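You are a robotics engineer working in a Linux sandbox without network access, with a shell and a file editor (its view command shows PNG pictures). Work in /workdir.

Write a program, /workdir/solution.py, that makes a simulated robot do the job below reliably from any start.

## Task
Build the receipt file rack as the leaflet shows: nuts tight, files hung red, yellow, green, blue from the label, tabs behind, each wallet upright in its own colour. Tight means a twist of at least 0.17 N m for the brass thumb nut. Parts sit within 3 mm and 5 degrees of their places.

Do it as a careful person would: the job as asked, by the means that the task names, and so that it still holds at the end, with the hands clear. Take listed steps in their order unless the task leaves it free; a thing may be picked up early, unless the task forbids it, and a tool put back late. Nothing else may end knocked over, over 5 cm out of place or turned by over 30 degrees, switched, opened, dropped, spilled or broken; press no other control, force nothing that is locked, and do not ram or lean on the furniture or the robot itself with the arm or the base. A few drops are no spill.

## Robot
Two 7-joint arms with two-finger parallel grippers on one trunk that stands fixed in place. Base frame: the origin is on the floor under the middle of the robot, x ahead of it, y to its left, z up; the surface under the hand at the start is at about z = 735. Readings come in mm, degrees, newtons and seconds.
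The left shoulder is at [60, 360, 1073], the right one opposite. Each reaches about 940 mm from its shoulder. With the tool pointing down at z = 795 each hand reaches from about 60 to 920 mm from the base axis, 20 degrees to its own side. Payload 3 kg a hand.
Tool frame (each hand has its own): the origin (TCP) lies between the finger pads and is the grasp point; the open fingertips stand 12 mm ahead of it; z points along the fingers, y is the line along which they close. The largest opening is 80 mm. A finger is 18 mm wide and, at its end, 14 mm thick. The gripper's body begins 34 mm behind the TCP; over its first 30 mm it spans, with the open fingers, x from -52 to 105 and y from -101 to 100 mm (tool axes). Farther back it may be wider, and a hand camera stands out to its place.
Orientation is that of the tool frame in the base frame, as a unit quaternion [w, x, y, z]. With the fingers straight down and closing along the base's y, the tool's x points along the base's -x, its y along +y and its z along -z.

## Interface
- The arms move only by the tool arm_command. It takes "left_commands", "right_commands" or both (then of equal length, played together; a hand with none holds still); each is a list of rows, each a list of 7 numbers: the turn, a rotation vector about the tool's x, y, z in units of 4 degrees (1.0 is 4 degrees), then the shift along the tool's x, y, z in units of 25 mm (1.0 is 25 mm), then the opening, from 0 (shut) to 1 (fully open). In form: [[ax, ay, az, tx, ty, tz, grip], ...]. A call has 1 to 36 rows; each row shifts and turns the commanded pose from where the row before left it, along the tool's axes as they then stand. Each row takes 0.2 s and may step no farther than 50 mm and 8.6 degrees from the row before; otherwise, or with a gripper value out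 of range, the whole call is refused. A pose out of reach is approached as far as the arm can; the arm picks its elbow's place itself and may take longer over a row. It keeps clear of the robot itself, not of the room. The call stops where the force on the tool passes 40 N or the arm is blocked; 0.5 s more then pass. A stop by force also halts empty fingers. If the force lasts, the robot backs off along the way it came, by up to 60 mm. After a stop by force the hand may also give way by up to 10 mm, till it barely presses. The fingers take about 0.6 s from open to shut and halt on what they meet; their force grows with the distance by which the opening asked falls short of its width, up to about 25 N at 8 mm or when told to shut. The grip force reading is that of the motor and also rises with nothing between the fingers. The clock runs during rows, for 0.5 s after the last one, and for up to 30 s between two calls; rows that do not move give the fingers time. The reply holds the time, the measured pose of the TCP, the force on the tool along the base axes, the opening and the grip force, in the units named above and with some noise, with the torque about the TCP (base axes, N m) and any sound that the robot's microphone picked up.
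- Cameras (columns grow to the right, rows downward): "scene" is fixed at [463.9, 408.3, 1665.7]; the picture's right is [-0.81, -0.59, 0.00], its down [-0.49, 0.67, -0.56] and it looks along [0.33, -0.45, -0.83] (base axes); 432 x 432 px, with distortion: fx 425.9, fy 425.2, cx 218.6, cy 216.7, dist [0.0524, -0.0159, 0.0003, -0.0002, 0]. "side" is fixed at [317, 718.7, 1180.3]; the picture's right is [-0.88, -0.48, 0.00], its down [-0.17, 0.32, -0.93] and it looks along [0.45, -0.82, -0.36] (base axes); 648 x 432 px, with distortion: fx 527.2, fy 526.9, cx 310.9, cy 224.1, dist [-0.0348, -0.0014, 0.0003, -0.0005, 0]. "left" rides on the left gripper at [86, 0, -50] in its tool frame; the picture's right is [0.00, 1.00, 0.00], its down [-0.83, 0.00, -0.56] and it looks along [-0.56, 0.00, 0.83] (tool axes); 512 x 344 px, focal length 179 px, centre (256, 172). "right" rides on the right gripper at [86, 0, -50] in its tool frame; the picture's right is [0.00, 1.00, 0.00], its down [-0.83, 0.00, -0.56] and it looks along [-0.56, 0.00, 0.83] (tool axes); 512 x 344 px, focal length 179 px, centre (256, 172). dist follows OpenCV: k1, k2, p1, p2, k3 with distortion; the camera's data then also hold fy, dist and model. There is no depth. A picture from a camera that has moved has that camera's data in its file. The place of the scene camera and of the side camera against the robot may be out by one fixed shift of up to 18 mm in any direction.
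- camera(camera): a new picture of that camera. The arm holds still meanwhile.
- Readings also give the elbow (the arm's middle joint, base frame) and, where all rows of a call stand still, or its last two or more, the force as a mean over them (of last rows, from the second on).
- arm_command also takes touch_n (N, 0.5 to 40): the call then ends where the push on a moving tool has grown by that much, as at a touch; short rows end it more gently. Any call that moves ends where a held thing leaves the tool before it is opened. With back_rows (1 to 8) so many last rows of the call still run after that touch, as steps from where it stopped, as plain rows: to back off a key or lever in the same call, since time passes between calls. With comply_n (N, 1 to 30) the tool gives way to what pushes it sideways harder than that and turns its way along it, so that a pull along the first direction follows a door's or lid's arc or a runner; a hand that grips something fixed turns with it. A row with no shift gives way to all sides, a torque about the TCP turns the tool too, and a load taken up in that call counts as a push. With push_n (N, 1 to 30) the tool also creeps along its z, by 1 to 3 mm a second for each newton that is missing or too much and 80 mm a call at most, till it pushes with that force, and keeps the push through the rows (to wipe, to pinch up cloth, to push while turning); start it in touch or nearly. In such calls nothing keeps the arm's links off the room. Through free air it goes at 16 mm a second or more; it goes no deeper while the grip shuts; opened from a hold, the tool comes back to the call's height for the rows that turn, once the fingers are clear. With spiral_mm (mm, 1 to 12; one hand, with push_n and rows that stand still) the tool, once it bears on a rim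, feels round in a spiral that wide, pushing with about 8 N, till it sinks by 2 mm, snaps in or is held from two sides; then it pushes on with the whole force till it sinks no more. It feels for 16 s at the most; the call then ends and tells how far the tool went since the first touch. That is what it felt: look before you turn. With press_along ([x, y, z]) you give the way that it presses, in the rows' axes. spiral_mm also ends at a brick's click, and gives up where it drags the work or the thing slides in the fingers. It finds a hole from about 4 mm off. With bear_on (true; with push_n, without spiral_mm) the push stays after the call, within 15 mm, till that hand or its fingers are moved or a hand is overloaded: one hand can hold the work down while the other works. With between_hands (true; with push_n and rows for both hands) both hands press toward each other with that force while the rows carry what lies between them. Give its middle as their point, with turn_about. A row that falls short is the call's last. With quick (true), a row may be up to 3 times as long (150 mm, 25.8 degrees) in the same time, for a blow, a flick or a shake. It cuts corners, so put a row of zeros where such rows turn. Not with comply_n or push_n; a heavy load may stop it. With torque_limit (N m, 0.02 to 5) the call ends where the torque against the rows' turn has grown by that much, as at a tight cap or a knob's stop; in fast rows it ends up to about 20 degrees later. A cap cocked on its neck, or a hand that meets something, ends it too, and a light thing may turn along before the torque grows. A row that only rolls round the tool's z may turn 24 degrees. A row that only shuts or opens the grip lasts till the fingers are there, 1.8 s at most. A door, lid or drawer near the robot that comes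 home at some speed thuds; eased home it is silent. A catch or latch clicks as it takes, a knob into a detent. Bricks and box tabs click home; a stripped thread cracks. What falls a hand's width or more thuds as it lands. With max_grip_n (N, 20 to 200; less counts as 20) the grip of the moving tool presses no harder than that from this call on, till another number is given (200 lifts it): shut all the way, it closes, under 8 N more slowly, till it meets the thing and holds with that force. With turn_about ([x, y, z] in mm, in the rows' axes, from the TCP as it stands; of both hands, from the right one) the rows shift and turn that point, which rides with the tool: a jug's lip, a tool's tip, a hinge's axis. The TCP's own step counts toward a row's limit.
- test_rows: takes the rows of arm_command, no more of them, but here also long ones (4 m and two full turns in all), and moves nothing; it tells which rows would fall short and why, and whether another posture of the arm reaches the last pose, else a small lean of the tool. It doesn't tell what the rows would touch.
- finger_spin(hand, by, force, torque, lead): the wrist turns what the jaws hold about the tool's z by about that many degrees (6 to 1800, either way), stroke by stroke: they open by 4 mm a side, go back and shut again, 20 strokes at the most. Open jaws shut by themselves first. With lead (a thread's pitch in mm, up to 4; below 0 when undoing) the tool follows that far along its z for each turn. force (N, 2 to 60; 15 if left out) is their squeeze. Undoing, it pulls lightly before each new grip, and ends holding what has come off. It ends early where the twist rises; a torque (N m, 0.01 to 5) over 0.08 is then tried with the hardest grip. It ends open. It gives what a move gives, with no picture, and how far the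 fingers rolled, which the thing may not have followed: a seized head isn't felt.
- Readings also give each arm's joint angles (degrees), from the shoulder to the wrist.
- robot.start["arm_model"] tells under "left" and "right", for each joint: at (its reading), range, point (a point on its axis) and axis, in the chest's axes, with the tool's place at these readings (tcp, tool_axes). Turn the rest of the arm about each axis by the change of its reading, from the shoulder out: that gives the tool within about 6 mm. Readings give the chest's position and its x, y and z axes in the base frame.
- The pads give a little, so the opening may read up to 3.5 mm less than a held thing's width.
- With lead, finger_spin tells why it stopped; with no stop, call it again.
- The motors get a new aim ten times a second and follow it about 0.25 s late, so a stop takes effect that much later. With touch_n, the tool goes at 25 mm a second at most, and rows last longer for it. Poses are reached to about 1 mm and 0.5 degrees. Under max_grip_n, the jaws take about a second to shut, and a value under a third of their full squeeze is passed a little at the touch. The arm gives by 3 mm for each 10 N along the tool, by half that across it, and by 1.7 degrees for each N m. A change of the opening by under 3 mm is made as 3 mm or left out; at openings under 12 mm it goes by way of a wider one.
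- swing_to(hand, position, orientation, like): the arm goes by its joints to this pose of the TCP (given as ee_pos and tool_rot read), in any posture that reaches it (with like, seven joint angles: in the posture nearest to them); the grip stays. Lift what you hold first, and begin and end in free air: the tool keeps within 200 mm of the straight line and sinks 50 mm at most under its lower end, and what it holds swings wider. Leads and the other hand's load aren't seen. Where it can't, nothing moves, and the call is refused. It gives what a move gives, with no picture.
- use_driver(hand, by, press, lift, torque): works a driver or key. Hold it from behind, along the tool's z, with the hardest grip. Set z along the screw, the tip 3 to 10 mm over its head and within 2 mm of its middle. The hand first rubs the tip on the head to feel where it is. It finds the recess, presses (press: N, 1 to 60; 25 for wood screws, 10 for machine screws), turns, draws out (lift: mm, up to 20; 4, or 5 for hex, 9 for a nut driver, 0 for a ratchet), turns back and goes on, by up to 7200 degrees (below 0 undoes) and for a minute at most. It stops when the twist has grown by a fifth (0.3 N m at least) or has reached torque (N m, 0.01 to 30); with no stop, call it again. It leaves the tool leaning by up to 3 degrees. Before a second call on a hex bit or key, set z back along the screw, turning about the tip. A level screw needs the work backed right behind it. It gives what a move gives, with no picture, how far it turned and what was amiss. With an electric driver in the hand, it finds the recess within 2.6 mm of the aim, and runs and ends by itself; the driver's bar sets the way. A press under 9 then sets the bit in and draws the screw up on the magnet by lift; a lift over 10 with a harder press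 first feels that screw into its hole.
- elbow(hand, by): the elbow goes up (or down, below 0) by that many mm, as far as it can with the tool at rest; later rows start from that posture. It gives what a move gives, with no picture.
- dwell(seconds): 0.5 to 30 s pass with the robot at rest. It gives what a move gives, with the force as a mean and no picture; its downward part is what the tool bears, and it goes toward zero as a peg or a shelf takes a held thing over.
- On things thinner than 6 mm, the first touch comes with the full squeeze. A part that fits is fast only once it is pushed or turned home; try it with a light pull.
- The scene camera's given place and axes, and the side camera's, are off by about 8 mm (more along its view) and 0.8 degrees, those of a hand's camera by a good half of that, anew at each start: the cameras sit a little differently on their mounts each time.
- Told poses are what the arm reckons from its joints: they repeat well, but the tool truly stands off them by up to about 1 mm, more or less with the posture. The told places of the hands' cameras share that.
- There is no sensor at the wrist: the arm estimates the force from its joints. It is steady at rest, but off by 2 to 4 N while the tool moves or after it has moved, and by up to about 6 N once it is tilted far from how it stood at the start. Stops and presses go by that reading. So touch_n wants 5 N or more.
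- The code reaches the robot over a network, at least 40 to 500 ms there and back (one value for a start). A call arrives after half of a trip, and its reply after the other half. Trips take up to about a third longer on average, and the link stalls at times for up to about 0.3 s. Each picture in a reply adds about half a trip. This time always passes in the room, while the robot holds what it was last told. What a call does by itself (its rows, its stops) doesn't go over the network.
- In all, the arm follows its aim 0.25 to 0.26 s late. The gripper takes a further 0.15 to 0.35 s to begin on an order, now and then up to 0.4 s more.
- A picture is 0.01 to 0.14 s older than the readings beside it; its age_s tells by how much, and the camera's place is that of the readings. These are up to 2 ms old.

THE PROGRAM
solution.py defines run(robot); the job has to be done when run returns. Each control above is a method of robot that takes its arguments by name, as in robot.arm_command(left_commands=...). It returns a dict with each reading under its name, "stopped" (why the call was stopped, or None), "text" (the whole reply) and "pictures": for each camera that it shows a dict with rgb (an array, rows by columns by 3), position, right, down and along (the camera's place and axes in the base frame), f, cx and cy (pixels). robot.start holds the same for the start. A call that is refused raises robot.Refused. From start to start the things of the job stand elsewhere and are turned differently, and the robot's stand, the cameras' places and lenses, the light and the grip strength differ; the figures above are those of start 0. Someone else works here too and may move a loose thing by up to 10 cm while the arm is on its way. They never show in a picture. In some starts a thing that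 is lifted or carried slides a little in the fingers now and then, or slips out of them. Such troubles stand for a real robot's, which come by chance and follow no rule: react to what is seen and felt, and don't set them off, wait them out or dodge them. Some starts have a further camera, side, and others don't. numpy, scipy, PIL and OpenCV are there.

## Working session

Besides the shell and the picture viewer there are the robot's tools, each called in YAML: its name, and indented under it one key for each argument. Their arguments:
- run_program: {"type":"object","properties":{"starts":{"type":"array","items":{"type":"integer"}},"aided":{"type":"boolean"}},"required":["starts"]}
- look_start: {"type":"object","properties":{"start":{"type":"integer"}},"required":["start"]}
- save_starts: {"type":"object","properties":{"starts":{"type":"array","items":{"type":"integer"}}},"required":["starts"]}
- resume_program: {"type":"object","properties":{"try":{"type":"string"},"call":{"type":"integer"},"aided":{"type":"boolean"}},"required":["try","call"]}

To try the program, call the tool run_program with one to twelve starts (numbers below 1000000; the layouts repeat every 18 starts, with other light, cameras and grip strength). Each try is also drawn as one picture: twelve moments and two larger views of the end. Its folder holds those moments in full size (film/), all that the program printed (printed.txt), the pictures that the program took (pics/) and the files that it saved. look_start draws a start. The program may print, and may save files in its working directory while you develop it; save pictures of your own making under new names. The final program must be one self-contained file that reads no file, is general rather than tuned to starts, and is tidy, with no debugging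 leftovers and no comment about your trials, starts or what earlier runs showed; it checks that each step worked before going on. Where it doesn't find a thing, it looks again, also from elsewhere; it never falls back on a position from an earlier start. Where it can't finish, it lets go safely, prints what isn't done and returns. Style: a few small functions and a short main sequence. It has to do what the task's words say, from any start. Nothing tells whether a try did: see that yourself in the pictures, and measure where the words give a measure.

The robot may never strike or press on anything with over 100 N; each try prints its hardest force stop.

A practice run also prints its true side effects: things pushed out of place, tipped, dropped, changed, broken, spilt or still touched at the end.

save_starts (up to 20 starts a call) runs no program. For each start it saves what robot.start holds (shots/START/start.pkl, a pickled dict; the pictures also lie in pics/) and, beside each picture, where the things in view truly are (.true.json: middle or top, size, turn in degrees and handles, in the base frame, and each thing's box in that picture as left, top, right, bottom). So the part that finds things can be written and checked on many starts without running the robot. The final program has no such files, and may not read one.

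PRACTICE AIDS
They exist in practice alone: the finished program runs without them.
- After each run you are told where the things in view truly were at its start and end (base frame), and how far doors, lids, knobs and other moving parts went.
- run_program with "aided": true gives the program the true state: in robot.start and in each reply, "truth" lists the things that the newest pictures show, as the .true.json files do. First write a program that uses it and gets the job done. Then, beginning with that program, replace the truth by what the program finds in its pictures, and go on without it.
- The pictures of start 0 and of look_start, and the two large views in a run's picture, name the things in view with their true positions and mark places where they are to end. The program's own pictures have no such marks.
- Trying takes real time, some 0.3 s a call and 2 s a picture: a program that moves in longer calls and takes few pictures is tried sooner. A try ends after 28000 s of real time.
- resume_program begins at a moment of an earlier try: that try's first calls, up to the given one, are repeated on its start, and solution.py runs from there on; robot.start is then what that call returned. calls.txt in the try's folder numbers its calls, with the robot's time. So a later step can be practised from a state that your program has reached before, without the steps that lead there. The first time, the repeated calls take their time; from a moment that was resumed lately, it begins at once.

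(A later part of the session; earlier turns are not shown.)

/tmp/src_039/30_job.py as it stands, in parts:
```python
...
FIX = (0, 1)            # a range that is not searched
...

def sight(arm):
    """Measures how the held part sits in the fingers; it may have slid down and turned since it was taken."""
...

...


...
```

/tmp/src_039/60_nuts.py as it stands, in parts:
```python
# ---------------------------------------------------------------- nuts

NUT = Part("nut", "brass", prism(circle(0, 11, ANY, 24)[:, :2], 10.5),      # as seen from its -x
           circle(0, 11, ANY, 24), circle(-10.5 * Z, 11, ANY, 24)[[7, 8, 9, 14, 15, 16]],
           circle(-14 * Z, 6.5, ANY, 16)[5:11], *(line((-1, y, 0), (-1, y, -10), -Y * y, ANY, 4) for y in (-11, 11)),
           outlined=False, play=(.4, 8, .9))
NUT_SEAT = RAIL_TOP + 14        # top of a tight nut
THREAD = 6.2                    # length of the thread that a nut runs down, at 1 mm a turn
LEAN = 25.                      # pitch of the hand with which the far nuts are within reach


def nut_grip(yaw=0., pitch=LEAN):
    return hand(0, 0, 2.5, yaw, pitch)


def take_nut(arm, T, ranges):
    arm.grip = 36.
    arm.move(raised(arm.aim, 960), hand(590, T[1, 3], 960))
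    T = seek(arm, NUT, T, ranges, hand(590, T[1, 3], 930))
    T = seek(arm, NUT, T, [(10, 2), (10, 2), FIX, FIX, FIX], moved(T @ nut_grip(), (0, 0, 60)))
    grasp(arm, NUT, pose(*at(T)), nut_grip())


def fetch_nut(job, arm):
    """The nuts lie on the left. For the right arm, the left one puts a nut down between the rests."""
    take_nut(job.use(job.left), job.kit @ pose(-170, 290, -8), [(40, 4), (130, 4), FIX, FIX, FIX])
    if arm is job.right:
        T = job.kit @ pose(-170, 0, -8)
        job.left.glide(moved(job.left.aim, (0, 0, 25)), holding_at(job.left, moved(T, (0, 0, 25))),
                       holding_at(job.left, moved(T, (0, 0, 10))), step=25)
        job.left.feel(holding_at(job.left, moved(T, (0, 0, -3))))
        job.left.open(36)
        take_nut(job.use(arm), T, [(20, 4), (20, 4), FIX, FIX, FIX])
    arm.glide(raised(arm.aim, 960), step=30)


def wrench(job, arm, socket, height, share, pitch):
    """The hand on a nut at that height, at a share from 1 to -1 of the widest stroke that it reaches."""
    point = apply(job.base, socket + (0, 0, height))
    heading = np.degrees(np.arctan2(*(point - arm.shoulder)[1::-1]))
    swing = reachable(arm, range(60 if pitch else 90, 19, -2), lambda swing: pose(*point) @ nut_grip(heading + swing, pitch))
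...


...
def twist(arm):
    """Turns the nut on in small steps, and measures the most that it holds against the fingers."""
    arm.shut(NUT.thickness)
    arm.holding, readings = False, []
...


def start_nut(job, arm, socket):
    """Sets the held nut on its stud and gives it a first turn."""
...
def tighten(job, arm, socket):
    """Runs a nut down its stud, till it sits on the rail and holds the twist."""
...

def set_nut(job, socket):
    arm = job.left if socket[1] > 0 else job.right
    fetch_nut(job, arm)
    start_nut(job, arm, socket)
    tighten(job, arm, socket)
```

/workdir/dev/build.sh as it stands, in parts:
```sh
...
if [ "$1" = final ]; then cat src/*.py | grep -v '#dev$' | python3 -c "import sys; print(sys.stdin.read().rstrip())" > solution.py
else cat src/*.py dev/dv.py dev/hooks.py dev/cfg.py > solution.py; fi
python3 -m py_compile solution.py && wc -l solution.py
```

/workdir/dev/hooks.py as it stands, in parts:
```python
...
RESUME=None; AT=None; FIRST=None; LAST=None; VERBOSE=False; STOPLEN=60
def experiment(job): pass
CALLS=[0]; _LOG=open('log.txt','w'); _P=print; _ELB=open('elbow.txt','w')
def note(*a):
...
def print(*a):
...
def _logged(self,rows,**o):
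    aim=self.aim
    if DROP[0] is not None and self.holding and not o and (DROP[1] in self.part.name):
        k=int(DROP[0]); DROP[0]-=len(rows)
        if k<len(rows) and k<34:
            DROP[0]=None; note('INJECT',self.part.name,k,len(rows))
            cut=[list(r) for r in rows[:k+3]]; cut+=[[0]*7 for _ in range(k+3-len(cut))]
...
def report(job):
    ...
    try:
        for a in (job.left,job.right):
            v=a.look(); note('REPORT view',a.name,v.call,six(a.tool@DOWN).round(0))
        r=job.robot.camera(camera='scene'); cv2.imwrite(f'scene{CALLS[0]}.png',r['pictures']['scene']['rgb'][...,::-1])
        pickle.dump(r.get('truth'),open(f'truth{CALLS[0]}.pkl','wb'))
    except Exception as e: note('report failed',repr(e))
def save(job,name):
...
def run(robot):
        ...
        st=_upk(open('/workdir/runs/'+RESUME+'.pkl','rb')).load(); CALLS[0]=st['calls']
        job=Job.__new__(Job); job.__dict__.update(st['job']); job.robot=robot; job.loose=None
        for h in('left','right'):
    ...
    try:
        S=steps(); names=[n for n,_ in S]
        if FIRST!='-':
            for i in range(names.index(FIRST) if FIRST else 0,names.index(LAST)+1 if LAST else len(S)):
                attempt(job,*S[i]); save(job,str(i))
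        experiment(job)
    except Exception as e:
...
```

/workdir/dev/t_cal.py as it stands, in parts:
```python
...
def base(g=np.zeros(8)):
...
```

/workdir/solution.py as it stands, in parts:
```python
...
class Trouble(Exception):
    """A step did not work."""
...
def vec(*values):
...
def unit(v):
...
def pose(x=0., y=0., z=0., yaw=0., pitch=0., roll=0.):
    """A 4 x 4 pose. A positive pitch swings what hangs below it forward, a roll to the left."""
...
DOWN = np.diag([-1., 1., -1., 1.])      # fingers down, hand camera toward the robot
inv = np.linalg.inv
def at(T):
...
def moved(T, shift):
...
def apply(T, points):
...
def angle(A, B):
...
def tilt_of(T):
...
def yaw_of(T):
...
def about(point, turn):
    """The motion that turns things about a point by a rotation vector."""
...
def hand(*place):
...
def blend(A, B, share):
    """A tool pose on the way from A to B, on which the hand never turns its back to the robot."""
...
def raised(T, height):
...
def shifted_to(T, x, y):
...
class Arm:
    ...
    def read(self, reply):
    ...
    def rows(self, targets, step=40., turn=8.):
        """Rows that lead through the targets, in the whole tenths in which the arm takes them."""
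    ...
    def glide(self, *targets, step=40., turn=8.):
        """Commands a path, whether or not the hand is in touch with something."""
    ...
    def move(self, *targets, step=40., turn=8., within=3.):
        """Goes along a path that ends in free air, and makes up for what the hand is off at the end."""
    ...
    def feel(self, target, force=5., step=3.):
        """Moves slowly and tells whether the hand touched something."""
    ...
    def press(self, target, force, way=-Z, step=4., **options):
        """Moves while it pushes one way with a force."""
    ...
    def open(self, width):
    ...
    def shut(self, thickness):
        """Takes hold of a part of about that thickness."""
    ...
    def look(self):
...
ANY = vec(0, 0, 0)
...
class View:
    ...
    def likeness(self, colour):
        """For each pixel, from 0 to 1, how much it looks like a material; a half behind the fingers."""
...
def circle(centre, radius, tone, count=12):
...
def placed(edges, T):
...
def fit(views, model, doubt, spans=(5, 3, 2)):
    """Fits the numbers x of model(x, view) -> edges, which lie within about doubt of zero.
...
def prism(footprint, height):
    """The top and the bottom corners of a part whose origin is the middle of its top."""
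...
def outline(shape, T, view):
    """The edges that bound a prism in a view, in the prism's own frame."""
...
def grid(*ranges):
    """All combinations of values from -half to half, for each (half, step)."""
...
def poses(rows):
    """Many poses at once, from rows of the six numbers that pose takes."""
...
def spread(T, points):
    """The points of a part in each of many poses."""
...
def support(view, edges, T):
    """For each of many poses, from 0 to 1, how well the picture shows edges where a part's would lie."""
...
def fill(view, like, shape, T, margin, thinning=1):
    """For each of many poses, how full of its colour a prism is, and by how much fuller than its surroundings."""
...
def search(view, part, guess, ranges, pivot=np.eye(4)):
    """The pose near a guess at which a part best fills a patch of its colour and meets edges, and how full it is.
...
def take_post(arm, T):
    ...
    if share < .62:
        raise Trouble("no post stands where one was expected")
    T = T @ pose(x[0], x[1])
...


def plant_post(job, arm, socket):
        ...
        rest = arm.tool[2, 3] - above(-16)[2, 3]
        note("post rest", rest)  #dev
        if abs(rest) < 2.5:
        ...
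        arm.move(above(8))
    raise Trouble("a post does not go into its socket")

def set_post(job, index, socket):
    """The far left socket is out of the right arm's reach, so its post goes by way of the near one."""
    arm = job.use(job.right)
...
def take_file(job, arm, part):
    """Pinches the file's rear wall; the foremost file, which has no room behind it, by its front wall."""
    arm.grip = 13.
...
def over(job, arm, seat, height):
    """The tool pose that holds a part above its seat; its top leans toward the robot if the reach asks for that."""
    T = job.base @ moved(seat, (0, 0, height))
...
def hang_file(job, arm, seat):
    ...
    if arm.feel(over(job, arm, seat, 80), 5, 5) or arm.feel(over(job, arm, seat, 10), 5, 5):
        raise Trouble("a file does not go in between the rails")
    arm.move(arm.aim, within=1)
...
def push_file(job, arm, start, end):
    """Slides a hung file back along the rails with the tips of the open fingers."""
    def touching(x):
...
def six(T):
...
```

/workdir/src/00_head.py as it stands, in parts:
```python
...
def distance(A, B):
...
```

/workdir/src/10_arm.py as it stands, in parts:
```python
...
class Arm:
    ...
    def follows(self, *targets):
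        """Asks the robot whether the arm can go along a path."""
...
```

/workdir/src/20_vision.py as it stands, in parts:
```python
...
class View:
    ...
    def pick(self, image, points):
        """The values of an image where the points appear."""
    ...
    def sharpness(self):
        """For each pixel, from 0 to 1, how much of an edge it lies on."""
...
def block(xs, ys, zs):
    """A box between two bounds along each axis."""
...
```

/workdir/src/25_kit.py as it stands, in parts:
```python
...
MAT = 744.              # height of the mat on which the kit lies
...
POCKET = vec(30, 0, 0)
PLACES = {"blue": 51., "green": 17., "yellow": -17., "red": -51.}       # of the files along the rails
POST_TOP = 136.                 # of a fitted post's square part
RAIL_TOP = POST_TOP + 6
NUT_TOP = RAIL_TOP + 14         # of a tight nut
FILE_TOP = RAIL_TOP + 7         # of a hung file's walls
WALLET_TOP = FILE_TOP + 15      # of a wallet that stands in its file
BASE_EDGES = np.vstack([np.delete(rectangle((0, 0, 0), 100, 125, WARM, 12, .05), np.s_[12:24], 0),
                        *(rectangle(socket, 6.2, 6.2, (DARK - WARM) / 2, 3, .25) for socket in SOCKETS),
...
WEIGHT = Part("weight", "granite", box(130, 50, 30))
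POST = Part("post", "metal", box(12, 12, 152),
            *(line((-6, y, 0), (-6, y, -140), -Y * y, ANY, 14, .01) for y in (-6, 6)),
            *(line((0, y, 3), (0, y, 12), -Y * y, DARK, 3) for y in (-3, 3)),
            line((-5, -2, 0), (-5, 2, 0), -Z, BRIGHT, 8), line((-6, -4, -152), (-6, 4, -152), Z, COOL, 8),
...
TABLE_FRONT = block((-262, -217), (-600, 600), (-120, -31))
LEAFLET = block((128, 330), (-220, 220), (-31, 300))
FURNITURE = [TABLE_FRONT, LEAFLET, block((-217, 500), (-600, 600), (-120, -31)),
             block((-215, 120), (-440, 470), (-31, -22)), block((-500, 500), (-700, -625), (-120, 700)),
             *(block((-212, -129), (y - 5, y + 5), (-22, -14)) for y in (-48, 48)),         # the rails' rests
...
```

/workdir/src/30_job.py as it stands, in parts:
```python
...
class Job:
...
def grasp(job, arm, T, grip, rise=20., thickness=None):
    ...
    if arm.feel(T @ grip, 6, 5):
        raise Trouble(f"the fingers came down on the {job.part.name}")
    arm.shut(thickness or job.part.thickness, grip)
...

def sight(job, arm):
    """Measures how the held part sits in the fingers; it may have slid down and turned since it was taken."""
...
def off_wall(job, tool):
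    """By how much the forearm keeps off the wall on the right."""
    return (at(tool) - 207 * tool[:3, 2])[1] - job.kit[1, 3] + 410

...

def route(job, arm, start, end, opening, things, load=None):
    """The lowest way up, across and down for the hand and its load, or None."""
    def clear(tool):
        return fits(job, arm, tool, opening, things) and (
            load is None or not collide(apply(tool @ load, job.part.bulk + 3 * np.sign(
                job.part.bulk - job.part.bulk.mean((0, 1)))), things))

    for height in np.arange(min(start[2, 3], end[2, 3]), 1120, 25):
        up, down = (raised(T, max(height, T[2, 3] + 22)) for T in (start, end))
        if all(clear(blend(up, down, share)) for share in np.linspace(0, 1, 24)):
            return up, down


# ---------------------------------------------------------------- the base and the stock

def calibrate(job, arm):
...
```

View /workdir/v/a.png

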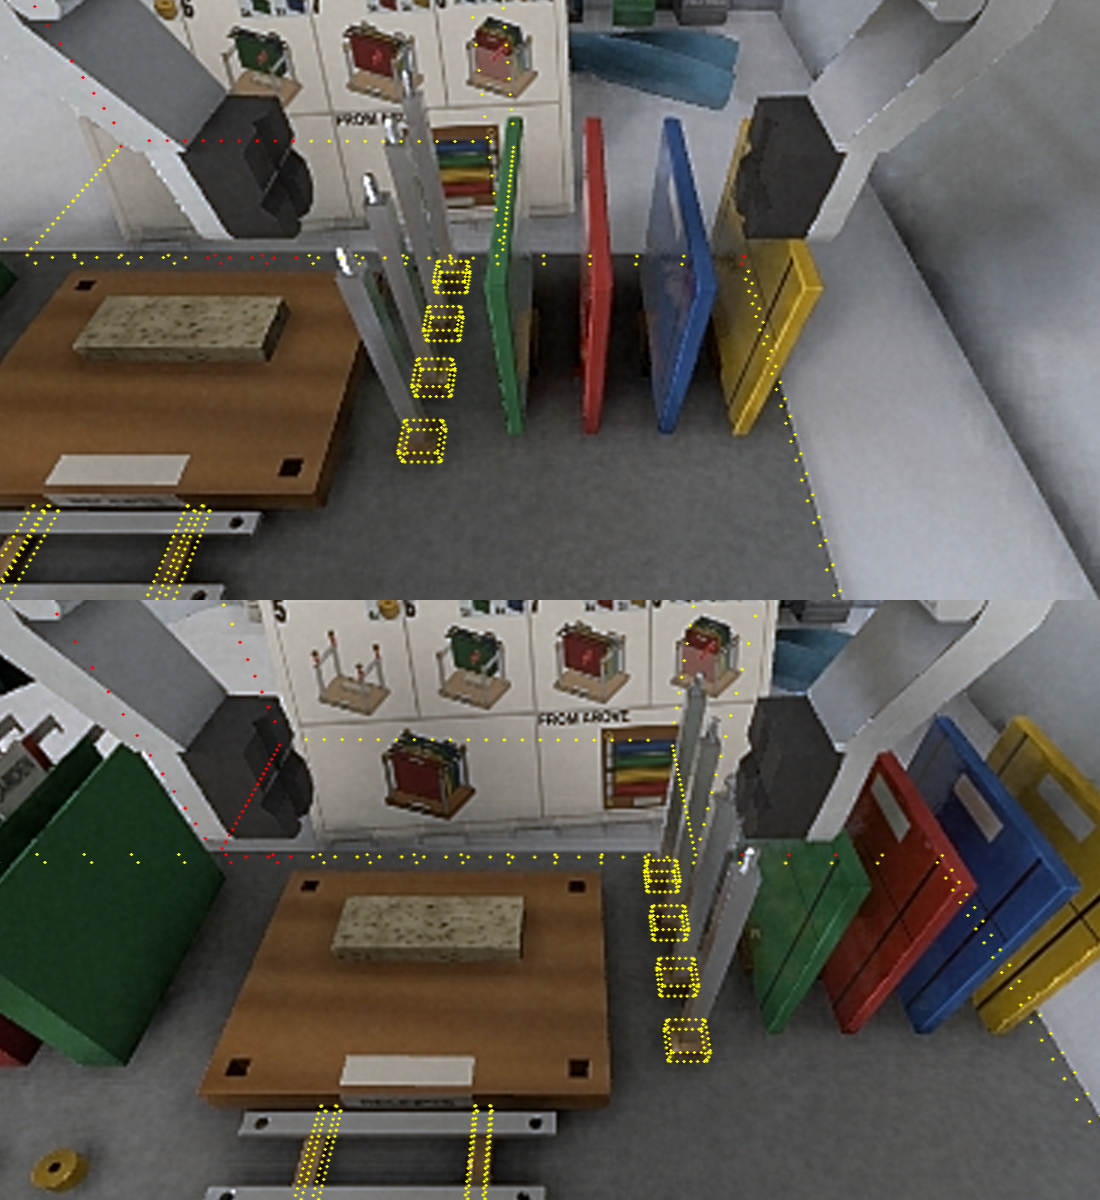

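```bash
cd /workdir && grep -h "weight high" runs/03[5-9]*/log.txt | awk '{printf "%s ",$4}'; echo; cat > dev/sub.py <<'E'
def sub(f,a,b,n=1):
    f='/workdir/'+f; s=open(f).read(); assert a in s,(f,a); open(f,'w').write(s.replace(a,b) if n==0 else s.replace(a,b,n))
E
python3 - <<'E'
exec(open('/workdir/dev/sub.py').read())
sub('src/25_kit.py','LEAFLET = block((128, 330), (-220, 220), (-31, 300))','LEAFLET = block((135, 330), (-330, 330), (-31, 300))')
sub('src/25_kit.py','block((-215, 120), (-440, 470)','block((-215, 130), (-440, 470)')
sub('src/25_kit.py','''BASE_EDGES =''','''LABEL = block((-101, -73), (-41, 41), (-20, 0))
BASE_EDGES =''')
sub('src/30_job.py','job.kit[1, 3] + 410','job.kit[1, 3] + 440')
s=open('/workdir/src/30_job.py').read()
a=s.index('def route('); b=s.index('# ---------------------------------------------------------------- the base and')
s=s[:a]+'''def route(job, arm, start, end, opening, things, load=None):
    """The two corners of the lowest way up, across and down for the hand and its load, or None."""
    def clear(tool, load):
        return fits(job, arm, tool, opening, things) and (
            load is None or not collide(apply(moved(tool @ load, (0, 0, -10)), job.part.bulk), things))

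    for height in np.arange(min(start[2, 3], end[2, 3]), 1120, 25):
        up, down = (raised(T, max(height, T[2, 3] + 22)) for T in (start, end))
        if not (clear(end, None) and clear(down, None)):
            return None
        if all(clear(blend(up, down, share), load) for share in np.linspace(0, 1, 30)):
            return up, down


'''+s[b:]
open('/workdir/src/30_job.py','w').write(s)
E
cat > src/40_weight.py <<'E'
# ---------------------------------------------------------------- weight

WEIGHT_GRIP = hand(-8, 0, -2, 0, 22)


def take_weight(job, arm):
    """Picks the weight up, after sliding it out from where the wallets or the wall hinder the arm."""
    arm.grip = 80.
    T = seek(arm, WEIGHT, job.loose, [(130, 6), (220, 6), FIX, (90, 9), FIX], hand(560, job.loose[1, 3], 1000))
    for _ in range(5):
        T = T if abs(yaw_of(T) + 15) < 90 else T @ pose(yaw=180)
        tool = T @ WEIGHT_GRIP
        by = vec(min(0, job.kit[0, 3] - 87 - apply(tool, HAND[:3, 0])[..., 0].max()), max(0, 25 - off_wall(job, tool)), 0)
        hindered = np.linalg.norm(by) > 3
        if hindered:
            arm.move(hand(*at(T) + (-20, 0, 130), 0, 15))
        else:
            arm.move(moved(tool, (0, 0, 160)), moved(tool, (0, 0, 90)))
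        seen = seek(arm, WEIGHT, T, [(110, 5), (110, 5), FIX, (90, 9), FIX], arm.aim)
        if distance(seen, T) > 12 or abs(yaw_of(inv(T) @ seen)) > 8:
            arm.move(raised(arm.aim, 930))
        elif hindered:
            drag(arm, at(seen), by + 4 * unit(by), 18)
            seen, arm.grip = moved(seen, by), 80.
        else:
            return grasp(job, arm, seen, WEIGHT_GRIP)
        T = seen
    raise Trouble("the weight cannot be got at")


def carry_weight(job, arm, seat):
    """Goes round the posts, over the rails, to just above the pocket."""
    lane = job.kit @ pose(-205, -40, 70)
    arm.glide(raised(arm.aim, lane[2, 3] - 33), step=15)
    arm.glide(shifted_to(arm.aim, lane[0, 3], arm.aim[1, 3]), shifted_to(arm.aim, *at(lane)[:2]),
              shifted_to(holding_at(arm, moved(seat, (0, 0, 36))), lane[0, 3], lane[1, 3] + 60), step=25)


def lower_weight(job, arm):
    """Dips one corner of the held weight into the pocket, nests it there, and levels the rest."""
    def corner(x, y, z, pitch, tip):
        return holding_at(arm, job.base @ pose(*POCKET + (x - 25.7, y - 65.7, z), 0, pitch)
                          @ pose(0, 0, 0, 90, tip) @ pose(65, -25, 30))

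    for _ in range(3):
        arm.move(corner(3, 4, 20, 8, 3), corner(3, 4, 7, 8, 3), step=25)
        sight(job, arm)
        arm.move(corner(3, 4, 5, 8, 3), within=1.5)
        if not arm.feel(corner(3, 4, -4, 8, 3)):
            arm.glide(corner(3, -1, -4, 8, 3), corner(3, -.5, -4, 8, 0), corner(-.7, -.5, -4, 8, 0), step=2, turn=1)
            pitch = reachable(arm, (2, 3, 4, 5, 6, 7, 8), lambda pitch: corner(0, 0, -11, pitch, 0))
            arm.feel(corner(-.3, 0, -10.5, pitch, 0), 8, 1)
            arm.open(64)
            return arm.move(moved(arm.aim, (0, 0, 40)))
    raise Trouble("the weight does not go into its pocket")


def set_weight(job):
    arm = job.use(job.right)
    arm.grip = 80.
    arm.move(raised(arm.aim, 950), job.base @ hand(-70, 0, 130, 0, 10))
    find_base(job, arm.look())
    seat = pose(*POCKET + (0, 0, 14), 90)
    if distance(job.loose, job.base @ seat) > 8:
        arm.move(hand(560, job.base[1, 3] - 100, 1000))
        take_weight(job, arm)
        carry_weight(job, arm, job.base @ seat)
        lower_weight(job, arm)
    arm.move(job.base @ hand(*at(seat) + (-15, 0, 50), 0, 20))
    high = probe(arm, apply(job.base, at(seat) - (5, 0, 0)), 20)
    note("weight high", high)  #dev
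    arm.glide(moved(arm.aim, (0, 0, 40)))
    if abs(high) > 2.5:
        raise Trouble("the weight does not lie flat in its pocket")
    return seat


E
cat > src/50_posts.py <<'E'
# ---------------------------------------------------------------- posts

POST_GRIP = hand(0, 0, -11, 0, 28)


def take_post(job, arm):
    """Takes the standing post, whose lowest part may be hidden, and lifts it clear."""
    T, arm.grip = job.loose, 40.
    job.use(arm).move(raised(arm.aim, 950), raised(moved(T @ POST_GRIP, (-35, 0, 0)), 950))
    arm.move(moved(T @ POST_GRIP, (-35, 0, 10)))
    view = arm.look()
    edges = POST.edges(T, view)[:-4]
    x, share = fit([view], lambda x, _: placed(edges, T @ pose(x[0], x[1], 0, 0, x[2], x[3])),
                   (1.5, 4, .4, .4), (6, 4, 3, 2))
    note("post", view.call, x, share)  #dev
    if share < .62:
        raise Trouble("no post stands where one was expected")
    arm.move(T @ pose(x[0], x[1]) @ POST_GRIP, within=1.2)
    arm.shut(POST.thickness, POST_GRIP)
    arm.glide(moved(arm.aim, (0, 0, 18)), step=5)
    arm.glide(raised(arm.aim, MAT + 188))


def plant_post(job, arm, socket):
    def above(height):
        return holding_at(arm, job.base @ pose(*socket + (0, 0, 152 + height)))

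    arm.move(above(25), above(8), step=30)
    for _ in range(3):
        find_base(job, sight(job, arm), 2)
        arm.move(above(3), within=1)
        if arm.feel(above(-14), 5, 2):
            arm.press(arm.aim, 10, spiral_mm=3)
        arm.press(arm.aim, 15)
        rest = arm.tool[2, 3] - above(-16)[2, 3]
        note("post rest", rest)  #dev
        if abs(rest) < 7:
            arm.open(34)
            job.loose = job.base @ pose(*socket + (0, 0, POST_TOP))
            return arm.glide(moved(arm.aim, (-10, 0, 55)))
        arm.move(above(8))
    raise Trouble("a post does not go into its socket")


def set_post(job, socket):
    """The far left socket is out of the right arm's reach, so its post goes by way of the near one."""
    if socket is FAR_LEFT and job.loose[1, 3] < job.base[1, 3] + 40:
        take_post(job, job.right)
        plant_post(job, job.right, NEAR_LEFT)
    arm = job.left if socket[1] > 0 and job.loose[1, 3] >= job.base[1, 3] + 40 else job.right
    take_post(job, arm)
    plant_post(job, arm, socket)
    return pose(*socket + (0, 0, POST_TOP))


E
cat > src/55_rails.py <<'E'
# ---------------------------------------------------------------- rails

RAIL_GRIP = hand(0, 0, 0)


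def take_rail(job, arm):
    """Takes the rail off its rests, after sliding it away from the base if need be."""
    T, clear = pose(*at(job.loose), yaw_of(job.kit) - 90 * arm.side), job.base[0, 3] - 144
    for _ in range(3):
        arm.grip = 26.
        arm.move(raised(arm.aim, 980), raised(T @ RAIL_GRIP, 980))
        T = seek(arm, RAIL, T, [(30, 3), (21, 3), FIX, (12, 3), FIX], T @ hand(0, 0, 110))
        if T[0, 3] < clear + 6:
            grasp(job, arm, T, RAIL_GRIP)
            arm.glide(moved(arm.aim, (0, 0, 12)), step=6)
            return arm.glide(moved(arm.aim, (0, 0, 190)), step=30)
        arm.move(hand(*at(T) + (-50, 0, 210), -90 * arm.side), hand(*at(T) + (-40, 0, 210), 0, 25),
                 hand(*at(T) + (-40, 0, 60), 0, 25))
        drag(arm, at(T), X * (clear - T[0, 3]), 6)
        T = job.loose = shifted_to(T, clear, T[1, 3])
    raise Trouble("a rail cannot be got at")


def set_rail(job, arm):
    seat = pose(0, 106 * arm.side, RAIL_TOP)

    def above(height):
        return holding_at(arm, job.base @ moved(seat, (0, 0, height)))

    take_rail(job, job.use(arm))
    arm.move(above(50), above(19))
    for _ in range(3):
        find_base(job, sight(job, arm), 2)
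        arm.move(above(16), within=1)
        if arm.feel(above(1), 5, 2):
            arm.press(arm.aim, 10, spiral_mm=2)
        arm.press(arm.aim, 10)
        rest = arm.tool[2, 3] - max(above(0)[2, 3], job.base[2, 3] + RAIL_TOP)
        note("rail rest", rest)  #dev
        if rest < 2:
            arm.open(30)
            arm.glide(moved(arm.aim, (0, 0, 40)))
            return seat
        arm.move(above(19))
    raise Trouble("a rail does not go over its studs")


E
python3 - <<'E'
exec(open('/workdir/dev/sub.py').read())
s=open('/workdir/src/60_nuts.py').read()
a=s.index('def wrench(')
head='''# ---------------------------------------------------------------- nuts

THREAD = 6.2                    # length of the thread that a nut runs down, at 1 mm a turn
LEAN = 25.                      # pitch of the hand with which the far nuts are within reach
HANDOVER = pose(-170, 0, -8)    # a place between the rests that both arms reach


def nut_grip(yaw=0., pitch=LEAN):
    return hand(0, 0, 2.5, yaw, pitch)


def take_nut(job, arm, ranges):
    """Takes a nut from the mat, with the fingers turned so that they miss its neighbours, and lifts it."""
    def crowding(yaw):
        tips = apply(pose(*at(T), yaw), np.vstack([grid((10, 2), (7, 2), FIX) + y * Y for y in (-23, 23)]))
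        return (arm.view.pick(brass, tips).mean() + abs(yaw) / 2000
                + (not fits(job, arm, pose(*at(T), yaw) @ nut_grip(), arm.grip, obstacles(job))))

    arm.grip, T = 29., job.loose
    job.use(arm).move(raised(arm.aim, 960), hand(590, T[1, 3], 960))
    T = seek(arm, NUT, pose(*at(T)), ranges, hand(590, T[1, 3], 930))
    T = seek(arm, NUT, T, [(10, 2), (10, 2), FIX, FIX, FIX], moved(T @ nut_grip(), (-25, 0, 55)))
    brass = arm.view.likeness("brass")
    note("crowd", vec(*map(crowding, range(-50, 51, 10))))  #dev
    grasp(job, arm, pose(*at(T), min(range(-50, 51, 10), key=crowding)), nut_grip())
    arm.glide(moved(arm.aim, (0, 0, 20)), hand(job.kit[0, 3] - 190, T[1, 3], MAT + 45, 0, LEAN), step=25)


def fetch_nut(job, arm, socket):
    """The nuts lie on the left; for the right arm, the left one puts one down between the rests.

    A nut is carried round the open files, not over them.
    """
    place, carrier = job.kit @ HANDOVER, job.left
    if arm is job.left or distance(job.loose, place) > 30:
        take_nut(job, carrier, [(40, 4), (130, 4), FIX, FIX, FIX])
    if carrier.holding and arm is job.right:
        carrier.glide(holding_at(carrier, moved(place, (0, 0, 28))), holding_at(carrier, moved(place, (0, 0, 10))), step=25)
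        carrier.feel(holding_at(carrier, moved(place, (0, 0, -3))))
        carrier.open(36)
    if arm is job.right:
        take_nut(job, arm, [(20, 4), (20, 4), FIX, FIX, FIX])
    before = shifted_to(arm.aim, arm.aim[0, 3], apply(job.base, socket)[1])
    arm.glide(before, raised(before, 960), step=30)


'''
s=head+s[a:]
s=s.replace('NUT_SEAT','NUT_TOP').replace('sight(arm)','sight(job, arm)').replace('arm.shut(NUT.thickness)','arm.shut(NUT.thickness, nut_grip())')
a=s.index('def set_nut(')
s=s[:a]+'''def set_nut(job, socket):
    arm, seat = job.left if socket[1] > 0 else job.right, pose(*socket + (0, 0, NUT_TOP))
    if distance(job.loose, job.base @ seat) > 12:
        fetch_nut(job, arm, socket)
        start_nut(job, arm, socket)
    else:
        arm.grip = 32.
        job.use(arm).move(raised(arm.aim, 980), wrench(job, arm, socket, NUT_TOP + 50, 0, LEAN))
    tighten(job, arm, socket)
    return seat


'''
open('/workdir/src/60_nuts.py','w').write(s)
E
cat > src/70_files.py <<'E'
# ---------------------------------------------------------------- files

def hung(x):
    return pose(x, 0, FILE_TOP, -90)


def find_in_row(job, arm):
    """Has a close look at the file or wallet that is next."""
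    stand = pose(*at(job.loose)) @ hand(-60, 0, 70, 0, 15)
    arm.move(raised(arm.aim, 1000), raised(stand, 1000))
    return seek(arm, job.part, job.loose, [(30, 3), (30, 3), FIX, (21, 3), FIX], stand)


def take_file(job, arm):
    """Pinches the file's rear wall; the foremost file, which has no room behind it, by its front wall."""
    arm.grip = 13.
    T, grip = find_in_row(job, arm), hand(-15, -14 if job.part is FILES["red"] else 14, -3, 0, 10)
    arm.move(raised(T @ grip, arm.aim[2, 3]))
    grasp(job, arm, T, grip, 38, 2)
    arm.glide(moved(arm.aim, (0, 0, 15)), step=8)
    arm.glide(moved(arm.aim, (0, 0, 188)), step=25)


def over(job, arm, seat, height):
    """The tool pose that holds a part above its seat; its top leans toward the robot if the reach asks for that."""
    T = job.base @ moved(seat, (0, 0, height))
    foot = apply(T, job.part.shape[1].mean(0))
    return reachable(arm, [holding_at(arm, about(foot, -lean * Y) @ T) for lean in np.arange(0, 12, .5)])


def hang_file(job, arm, seat):
    arm.move(over(job, arm, seat, 157), step=25, turn=6)
    sight(job, arm)
    arm.move(over(job, arm, seat, 152), within=1.5)
    if arm.feel(over(job, arm, seat, 80), 5, 5) or arm.feel(over(job, arm, seat, 10), 5, 5):
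        raise Trouble("a file does not go in between the rails")
    arm.move(arm.aim, within=1)
    arm.feel(over(job, arm, seat, -4), 5, 2)
    note("hang", six(inv(job.base) @ arm.tool @ arm.load))  #dev
    arm.open(10)
    arm.move(moved(arm.aim, (0, 0, 45)))


def see_filed(job, arm, guess):
    """The pose, on the base, of the file or wallet that is about at a guess."""
    arm.move(raised(arm.aim, 975), job.base @ hand(guess[0, 3] - 20, 0, FILE_TOP + 65, 0, 33))
    view = arm.look()
    T, full = search(view, job.part, job.base @ guess, [(4, 2), (16, 2), FIX, (4, 2), FIX])
    edges = job.part.edges(T, view)
    error, share = fit([view], lambda x, _: placed(edges, T @ pose(*x)), (2, 2, .05, 2, 1, .3), (3, 2, 1.5))
    note("file", view.call, six(inv(job.base) @ T @ pose(*error)), full, share)  #dev
    if full < .6 or share < .4:
        raise Trouble(f"the {job.part.name} does not hang on the rails")
    return inv(job.base) @ T @ pose(*error)


def push_file(job, arm, start, end):
    """Slides a hung file back along the rails with the tips of the open fingers."""
    def touching(x):
        return job.base @ hand(x - 30, 0, FILE_TOP - 1, 0, 30)

    arm.grip = 80.
    arm.move(moved(touching(start - 10), (0, 0, 50)), touching(start - 10), within=1.5)
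    arm.feel(touching(end), 8, 4)
    job.loose = job.base @ hung(at(inv(job.base) @ arm.tool)[0] + 30)
    arm.glide(touching(end - 12))


def set_file(job):
    """Hangs the file at the front, where the arm reaches, and pushes it back to its place."""
    arm, place, beyond = job.use(job.left), PLACES[job.part.colour], 1.
    arm.move(raised(arm.aim, 1000), job.base @ hand(-90, 0, 230, 0, 15))
    find_base(job, arm.look())
    if job.loose[2, 3] < job.base[2, 3] + FILE_TOP - 20:
        take_file(job, arm)
        hang_file(job, arm, hung(min(place, -45)))
    for _ in range(4):
        T = see_filed(job, arm, hung(at(inv(job.base) @ job.loose)[0]))
        if T[0, 3] > place - 1.3:
            return T
        push_file(job, arm, T[0, 3], place + beyond)
        beyond += 1
    raise Trouble(f"the {job.part.name} does not slide to its place")


E
cat > src/80_wallets.py <<'E'
# ---------------------------------------------------------------- wallets

WALLET_GRIP = hand(-65, 0, 0, 0, 35)


def take_wallet(job, arm):
    arm.grip = 28.
    T = find_in_row(job, arm)
    arm.move(raised(T @ WALLET_GRIP, arm.aim[2, 3]))
    grasp(job, arm, T, WALLET_GRIP, 25)
    arm.glide(moved(arm.aim, (0, 0, 20)), step=8)
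    arm.glide(moved(arm.aim, (0, 0, 195)), step=25)


def file_wallet(job, arm, seat, clear):
    """Lowers the held wallet into its file, till the fingertips are just above a height."""
    start = over(job, arm, seat, 165)
    arm.move(moved(start, (-40, -50, 0)), start, step=25, turn=6)
    sight(job, arm)
    arm.move(over(job, arm, seat, 150), within=1.5)
    end = max(0, job.base[2, 3] + clear + 16.5 - over(job, arm, seat, 0)[2, 3])
    for height in np.linspace(150, end, 5)[1:]:
        if arm.feel(over(job, arm, seat, height), 5, 5):
            raise Trouble("a wallet does not go into its file")
    arm.move(arm.aim, within=.8)
    note("wallet", six(inv(job.base @ seat) @ arm.tool @ arm.load))  #dev
    arm.open(18)
    arm.move(moved(arm.aim, (0, 0, 45)))


def set_wallet(job):
    arm, colour = job.use(job.right), job.part.colour
    place = next(T for part, T in job.fitted if part is FILES[colour])
    seat = pose(*at(place)[:2], WALLET_TOP, 90)
    take_wallet(job, arm)
    file_wallet(job, arm, seat, FILE_TOP + 22 * (colour == "blue"))
    arm.move(job.base @ hand(seat[0, 3] - 20, 0, FILE_TOP + 75, 0, 33))  #dev
    note("filed", arm.look().call)  #dev
    return seat


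E
cat > src/85_strays.py <<'E'
# ---------------------------------------------------------------- finding a part that has slipped

FLIPS = [pose(), pose(yaw=180), pose(pitch=180), pose(roll=180)]
TURNS = {POST: [pose(yaw=yaw) for yaw in range(0, 360, 90)], NUT: [pose(yaw=yaw) for yaw in range(0, 360, 10)],
         WEIGHT: FLIPS, RAIL: FLIPS}        # about their middles, these leave the parts as good as they were
BOSSES = {POST: prism(circle(0, 3, ANY, 8)[:, :2], 13) + 13 * Z,
          NUT: prism(circle(0, 6.5, ANY, 12)[:, :2], 3.5) - 10.5 * Z}       # what tells top from bottom


def survey(job, point, rise):
    """Three views of a point, from about that high above it."""
    arm, things, views = job.use(job.left if point[1] > job.kit[1, 3] else job.right), obstacles(job), []
    things = np.vstack([things, [apply(job.loose, job.part.bulk)] if rise < 100 else things[:1]])
    arm.grip = 80.
    for back, aside in ((0, -1), (1.2, 0), (0, 1)):
        ideal = point + vec(-back, aside, 0) * (20 + rise / 4) + (20, 0, rise)
        shifts = sorted(grid((200, 25), (100, 25), (100, 25)) + (-200, 0, 100), key=np.linalg.norm)
        stands = (hand(*ideal + shift, 0, pitch) for shift in shifts for pitch in (0, 15))
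        ways = ((route(job, arm, arm.aim, stand, 80, things), stand) for stand in stands)
        way, stand = next((choice for choice in ways if choice[0]), (None, None))
        if way is None:
            raise Trouble("no place is free to look from")
        arm.move(*way, stand)
        views.append(arm.look())
    alike = (job.part.colour, "yellow") if job.part is NUT else (job.part.colour,)
    for view in views:
        view.blocks = [(part.bulk, T) for part, T in job.others() if part.colour in alike]
        view.blocks += [(LEAFLET, job.kit), (TABLE_FRONT, job.kit), (LABEL, job.base)] * ("metal" in alike)
    return views


def match(views, part, guess, radius):
    """The pose within a radius of a guess at which a part best explains the views, and whether it does so well."""
    rng, shape, size = np.random.default_rng(0), part.shape - at(part.middle), np.ptp(part.shape, axis=(0, 1))
    likes, sharps = [view.likeness(part.colour) for view in views], [view.sharpness() for view in views]
    centre, lever = guess @ part.middle, np.sqrt(size @ size - size ** 2)[::-1] / 115
    spots = (*at(centre)[:2], MAT + 90) + grid((radius, radius / 50), (radius, radius / 50), (96, 4))
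    chance = np.prod([view.pick(like, spots) for view, like in zip(views, likes)], 0).astype(float) ** 2 + 1e-12
    T = np.tile(centre, (40000, 1, 1))
    T[1:, :3, 3] = rng.choice(spots, len(T) - 1, p=chance / chance.sum())
    T[10000:, :3, :3] = Rotation.random(len(T) - 10000, rng).as_matrix()
    for step in np.geomspace(min(12, size.max() / 8), .7, 16):
        full, plain = np.mean([fill(view, like, shape, T, max(2, step), 3) for view, like in zip(views, likes)], 0)
        edged = np.mean([np.subtract(*fill(view, sharp, shape, T, 0, 3)) for view, sharp in zip(views, sharps)], 0)
        corners = spread(T, shape.reshape(-1, 3))
        beyond = np.maximum((500, -2000, MAT - 12) - corners, corners - (950, 2000, 1100)).clip(0).max((1, 2))
        order = np.argsort(beyond / 20 + .4 * np.abs(T[:, 2, :3]).sum(1) - full - plain - 2 * full * edged
                           + np.linalg.norm(T[:, :2, 3] - at(centre)[:2], axis=1) / 1000)
        kept, plain = T[order[:max(10, int(step * 20))]], plain[order[0]]
        noise = 2 * step * rng.standard_normal((1500, 6)) * rng.random((1500, 6)) ** 2 / np.r_[1, 1, 1, lever]
        T = np.concatenate([kept, rng.choice(kept, len(noise)) @ poses(noise)])
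    T, edges = kept[0], [outline(shape, kept[0], view) for view in views]
    x, share = fit(views, lambda x, view: placed(edges[views.index(view)], T @ pose(*x)),
                   np.r_[2, 2, 2, np.minimum(2 / lever, 2)], (3, 2, 1.5))
    note("match", part.name, [view.call for view in views], six(T @ pose(*x)), full[order[0]], plain, share)  #dev
    return T @ pose(*x) @ inv(part.middle), plain > .4 and share > .45


def variants(part, T, turns):
    return [T @ part.middle @ turn @ inv(part.middle) for turn in turns]


def hunt(job, views):
    """Finds the part in work, however it lies. Of the poses that look alike, it has taken the one nearest to its last."""
    def unlikely(T):
        moves = np.linalg.norm(apply(T, part.shape[1]) - apply(job.loose, part.shape[1]), axis=1).mean()
        if part not in BOSSES:
            return moves
        seen = np.mean([support(view, outline(BOSSES[part], T, view), T[None]) for view in views[:3]])
        return moves - 2000 * seen

    part, last = job.part, job.loose
    T, found = match(views, part, last, 200)
    if found and part in BOSSES:
        job.loose = T
        views = survey(job, at(T @ part.middle), 70) + views
        job.loose, (T, found) = last, match(views, part, T, 25)
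        note("boss", [np.mean([support(view, outline(BOSSES[part], U, view), U[None]) for view in views[:3]]).round(2) for U in variants(part, T, FLIPS)], six(T))  #dev
    if found:
        T = min(variants(part, T, FLIPS), key=unlikely)
        job.loose = min(variants(part, T, TURNS.get(part, FLIPS[:1])), key=lambda T: angle(T, job.origin))
        note("hunted", part.name, six(job.loose), tilt_of(job.loose))  #dev
    return found


# ---------------------------------------------------------------- putting a part that has slipped to rights

HANDLES = {WEIGHT: [(x, 0, -6) for x in (0, -25, 25)], RAIL: [(x, 0, 0) for x in range(-60, 61, 30)],
           POST: [(0, 0, z) for z in range(-11, -150, -32)], NUT: [(0, 0, 0), (0, 0, -5)]}


def homes(job):
    """Where the part in work can be taken as usual, and then the stages on the way there."""
    if job.part is POST:
        return [job.kit @ pose(-100, -240, 130), job.kit @ pose(-178, -250, -16, 90, -90),
                job.base @ pose(-60, 70, 6, 90, -90)]
    if job.part is NUT:
        return [job.kit @ HANDOVER @ pose(z=z - 5) @ pose(pitch=pitch) @ pose(z=5)
                for z, pitch in ((0, 0), (3, 45), (3, -45), (14, 100), (14, -100))]
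    return [{WEIGHT: job.kit @ pose(-165, -270, 8), RAIL: job.kit @ pose(-190, 0, -8, 90)}.get(job.part, job.origin)]


def ready(job):
    """Whether the usual steps can go on from where the part in work is."""
    T, (x, y, z) = job.loose, at(inv(job.kit) @ job.loose)
    if tilt_of(T) > (12 if job.part is NUT else 4):
        return False
    if job.part is WEIGHT:
        return abs(z - 8) < 3 and x < -80 and y < -150 or distance(T, job.base @ pose(*POCKET + (0, 0, 14))) < 3
    if job.part is POST:
        return any(fits(job, arm, T @ POST_GRIP, 40, obstacles(job)) for arm in (job.left, job.right))
    if job.part is RAIL:
        return abs(z + 8) < 3 and abs(y) < 25 and abs(abs(yaw_of(T)) - 90) < 10
    if job.part is NUT:
        return abs(z + 8) < 2.5 and x < -140 and (y > 80 or abs(y) < 25) or z > NUT_TOP - 4
    return True


def put_down(arm, way, end):
    arm.move(*way, moved(end, (0, 0, 8)), step=25)
    arm.feel(moved(end, (0, 0, -4)), 5, 2)
    arm.open(arm.width + 14)
    arm.glide(arm.aim @ pose(z=-35))


def put_back(job, arm):
    """Gets rid of the held part: at a home if there is a way, and else on what lies below."""
    for home in homes(job):
        end = holding_at(arm, home)
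        way = route(job, arm, arm.aim, end, arm.width, obstacles(job), arm.load)
        if way and arm.follows(*way, end):
            return put_down(arm, way, end)
    arm.feel(moved(arm.aim, (0, 0, MAT - arm.aim[2, 3])))
    arm.open(arm.width + 14)


def grips(job, home):
    """The ways to take the part and put it at a home, easiest first: the part's pose and the hand's in its frame."""
    part, choices = job.part, []
    for T in variants(part, job.loose, TURNS[part]):
        for pitch, yaw in grid((180, 5), (90, 90)):
            steep = max(tilt_of(U @ pose(0, 0, 0, 2 * yaw, pitch)) for U in (T, home))
            if yaw >= 0 and steep < 64 and abs(T[2, 1]) < .3:
                choices += [(steep + 90 * abs(T[2, 1]) + np.linalg.norm(handle - at(part.middle)) / 8 + depth, T,
                             hand(*handle, 2 * yaw, pitch) @ pose(z=-depth))
                            for handle in HANDLES[part] for depth in (0, 4, 8, 12)]
    return [choice[1:] for choice in sorted(choices, key=lambda choice: choice[0])]


def transfer(job):
    """Takes the part as it lies and puts it down at the first home to which one grip leads."""
    things, opening = obstacles(job), job.part.thickness + 12
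    for home in homes(job):
        for T, grip in grips(job, home):
            start, end, before = T @ grip, home @ grip, T @ grip @ pose(z=-25)
            for arm in (job.right, job.left):
                if not (fits(job, arm, start, opening, np.vstack([things, [apply(T, job.part.bulk)]]))
                        and all(fits(job, arm, tool, opening, things) for tool in (end, raised(before, 1020)))):
                    continue
                way = fits(job, arm, before, opening, things) and route(job, arm, start, end, opening, things, inv(grip))
                if way and job.use(arm).follows(raised(arm.aim, 1020), raised(before, 1020), start, *way, end):
                    note("transfer", arm.name, six(start @ DOWN), six(end @ DOWN), six(grip @ DOWN), way[0][2, 3])  #dev
                    arm.grip = opening
                    arm.move(raised(arm.aim, 1020), raised(before, 1020), before, within=1.5)
                    if arm.feel(start, 6, 3) and distance(arm.aim, start) > 2:
                        raise Trouble(f"the fingers came down on the {job.part.name}")
                    arm.shut(job.part.thickness, inv(T) @ arm.aim)
                    return put_down(arm, way, holding_at(arm, home))
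    raise Trouble(f"the {job.part.name} lies where the hands cannot take it")


def right_wallet(job):
    """Stands a leaning wallet up between the open fingers, after pulling it out if its neighbour is in the way."""
    arm, T = job.use(job.right), job.loose
    fork = hand(*apply(T, (-65, 0, 0)), yaw_of(T), 35)
    arm.grip = 36.
    if fits(job, arm, fork, arm.grip, obstacles(job)):
        upright = pose(*apply(T, (0, 0, -136))[:2], MAT + 136, yaw_of(T))
        arm.move(raised(arm.aim, 1000), raised(fork, 1000), moved(fork, (0, 0, 25)), within=1.5)
        if arm.feel(moved(fork, (0, 0, -6)), 5, 4):
            raise Trouble(f"the fingers came down on the {job.part.name}")
        arm.feel(moved(upright @ WALLET_GRIP, (0, 0, -3)), 8, 3)
        arm.shut(job.part.thickness, WALLET_GRIP)
        arm.open(28)
    else:
        behind = hand(*apply(T, (104, 0, -4)) + 12 * np.sign(-T[1, 2]) * Y, yaw_of(T), 15)
        arm.grip = 0.
        arm.move(raised(arm.aim, 1000), raised(behind, 1000), moved(behind, (0, 0, 30)), within=1.5)
        if arm.feel(behind, 5, 4):
            raise Trouble(f"there is no room behind the {job.part.name}")
        arm.feel(moved(behind, -55 * T[:3, 0]), 8, 4)
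        job.loose = T @ pose(-42)
        arm.glide(moved(arm.aim, (8, 0, 0)))
    arm.glide(moved(arm.aim, (0, 0, 40)))


def recover(job, turn):
    """Frees the hands, finds the part in work and makes it ready for the usual steps."""
    for arm in (job.left, job.right):
        arm.aim = arm.tool
        if arm.holding:
            put_back(job, arm)
        arm.open(min(80, arm.width + 8))
        park(arm)
    for _ in range(4 * (job.part is not None)):
        aside = vec(-40, 0, 0) * (turn % 2) + Y * (0, 0, 130, -130)[turn % 4]
        if not hunt(job, survey(job, vec(*at(job.loose @ job.part.middle)[:2], MAT + 30) + aside, 250)):
            return
        if ready(job):
            job.loose = pose(*at(job.loose), yaw_of(job.loose))
            return
        if job.part in HANDLES:
            transfer(job)
        elif job.part in WALLETS.values() and tilt_of(job.loose) < 55:
            right_wallet(job)
        else:
            raise Trouble(f"the {job.part.name} has fallen over")


E
cat > src/90_main.py <<'E'
# ---------------------------------------------------------------- the job

def steps(job):
    """The leaflet's steps: what each is called, the part that it fits, its function and that one's arguments."""
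    return [("checking the left camera", None, calibrate, job.left),
            ("checking the right camera", None, calibrate, job.right),
            ("drawing the base forward", None, draw_base),
            ("finding the parts", None, take_stock),
            ("the weight", WEIGHT, set_weight),
            ("the far left post", POST, set_post, FAR_LEFT),
            ("the near left post", POST, set_post, NEAR_LEFT),
            ("the near right post", POST, set_post, NEAR_RIGHT),
            ("the far right post", POST, set_post, FAR_RIGHT),
            ("the right rail", RAIL, set_rail, job.right),
            ("the left rail", RAIL, set_rail, job.left),
            ("the far left nut", NUT, set_nut, FAR_LEFT),
            ("the near left nut", NUT, set_nut, NEAR_LEFT),
            ("the far right nut", NUT, set_nut, FAR_RIGHT),
            ("the near right nut", NUT, set_nut, NEAR_RIGHT),
            *((f"the {part.name}", part, set_file) for part in FILES.values()),
            *((f"the {part.name}", part, set_wallet) for part in WALLETS.values())]


def issue(job, part):
    """Takes the next part of a kind off the stock; the weight and the nuts lie loose before the rows."""
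    kept = [index for index, (other, _) in enumerate(job.stock) if other is part]
    if kept:
        return job.stock.pop(kept[0])[1]
    return job.kit @ (pose(-150, -330, 8) if part is WEIGHT else pose(-170, 290, -8))


def attempt(job, name, part, step, *arguments):
    """Does a step, several times over if need be, and tells whether it worked."""
    job.part = part
    job.origin = job.loose = None if part is None else issue(job, part)
    for turn in range(7):
        try:
            if turn:
                recover(job, turn - 1)
            seat = step(job, *arguments)
            job.fitted += [(part, seat)] * (part is not None)
            return True
        except (Trouble, job.robot.Refused) as trouble:
            print(f"{name}: {trouble}")
            report(job)  #dev
    return False


def withdraw(job):
    """Lets go of what is held and takes both hands away."""
    for arm in (job.left, job.right):
        for _ in range(3):
            try:
                arm.aim = arm.tool
                if arm.holding:
                    put_back(job, arm)
                park(arm)
                break
            except (Trouble, job.robot.Refused) as trouble:
                print(f"withdrawing the {arm.name} arm: {trouble}")


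def run(robot):
    job = Job(robot)
    todo = steps(job)
    while todo and attempt(job, *todo[0]):
        todo.pop(0)
    withdraw(job)
    print("Not done: " + ", ".join(step[0] for step in todo) if todo else "The rack is built.")


E
python3 - <<'E'
exec(open('/workdir/dev/sub.py').read())
sub('dev/hooks.py',"(DROP[1] in self.part.name)","(DROP[1] in self.job.part.name)")
sub('dev/hooks.py',"note('INJECT',self.part.name","note('INJECT',self.job.part.name")
sub('dev/hooks.py',"""        S=steps(); names=[n for n,_ in S]
        if FIRST!='-':
            for i in range(names.index(FIRST) if FIRST else 0,names.index(LAST)+1 if LAST else len(S)):
                attempt(job,*S[i]); save(job,str(i))
""","""        S=steps(job)
        if FIRST!='-':
            for i in range(FIRST or 0,len(S) if LAST is None else LAST+1):
                before(job,i,S[i])
                if not attempt(job,*S[i]): print('NOT DONE',S[i][0]); break
                save(job,str(i))
            if LAST is None: withdraw(job)
""")
sub('dev/hooks.py',"def experiment(job): pass","def experiment(job): pass\ndef before(job,i,step): pass")
sub('dev/hooks.py',"job.robot=robot; job.loose=None","job.robot=robot")
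sub('dev/hooks.py',"""        for a in (job.left,job.right):
            v=a.look(); note('REPORT view',a.name,v.call,six(a.tool@DOWN).round(0))
""","""        for a in (job.left,job.right): note('REPORT',a.name,six(a.tool@DOWN).round(0),a.holding)
""")
sub('dev/hooks.py',"""        pickle.dump(r.get('truth'),open(f'truth{CALLS[0]}.pkl','wb'))""","""        pickle.dump(r.get('truth'),open(f'truth{CALLS[0]}.pkl','wb'))
        if job.part is not None: note('TRUTH',[(t['centre'],t['yaw'],t['tilt']) for t in r.get('truth') or [] if all(w in t['name'] for w in job.part.name.split())])""")
E
cat > dev/cfg.py <<'E'
LAST=10
def before(job,i,step):
    rng=np.random.default_rng(int(abs(job.left.mount[0])*1e5)+i); DROP[0]=None
    if step[1] is WEIGHT and rng.random()<.6: DROP[:]=[rng.integers(1,14),'weight']
    if step[1] is POST and rng.random()<.5: DROP[:]=[rng.integers(4,9),'post']
    if step[1] is RAIL and rng.random()<.5: DROP[:]=[rng.integers(3,13),'rail']
E
dev/build.sh dev; python3 -m pyflakes solution.py 2>&1 | head
```

```text
0.21 -0.42 0.24 0.02 0.07 -0.26 -0.17 -0.1 -0.25 0.13 -0.53 -0.54 0.03 0.01 0.24 -0.47 0.29 -0.28 0.08 -0.09 -0.1 -0.42 -0.21 -0.72 0.27 
1663 solution.py
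python3.13: No module named pyflakes
```

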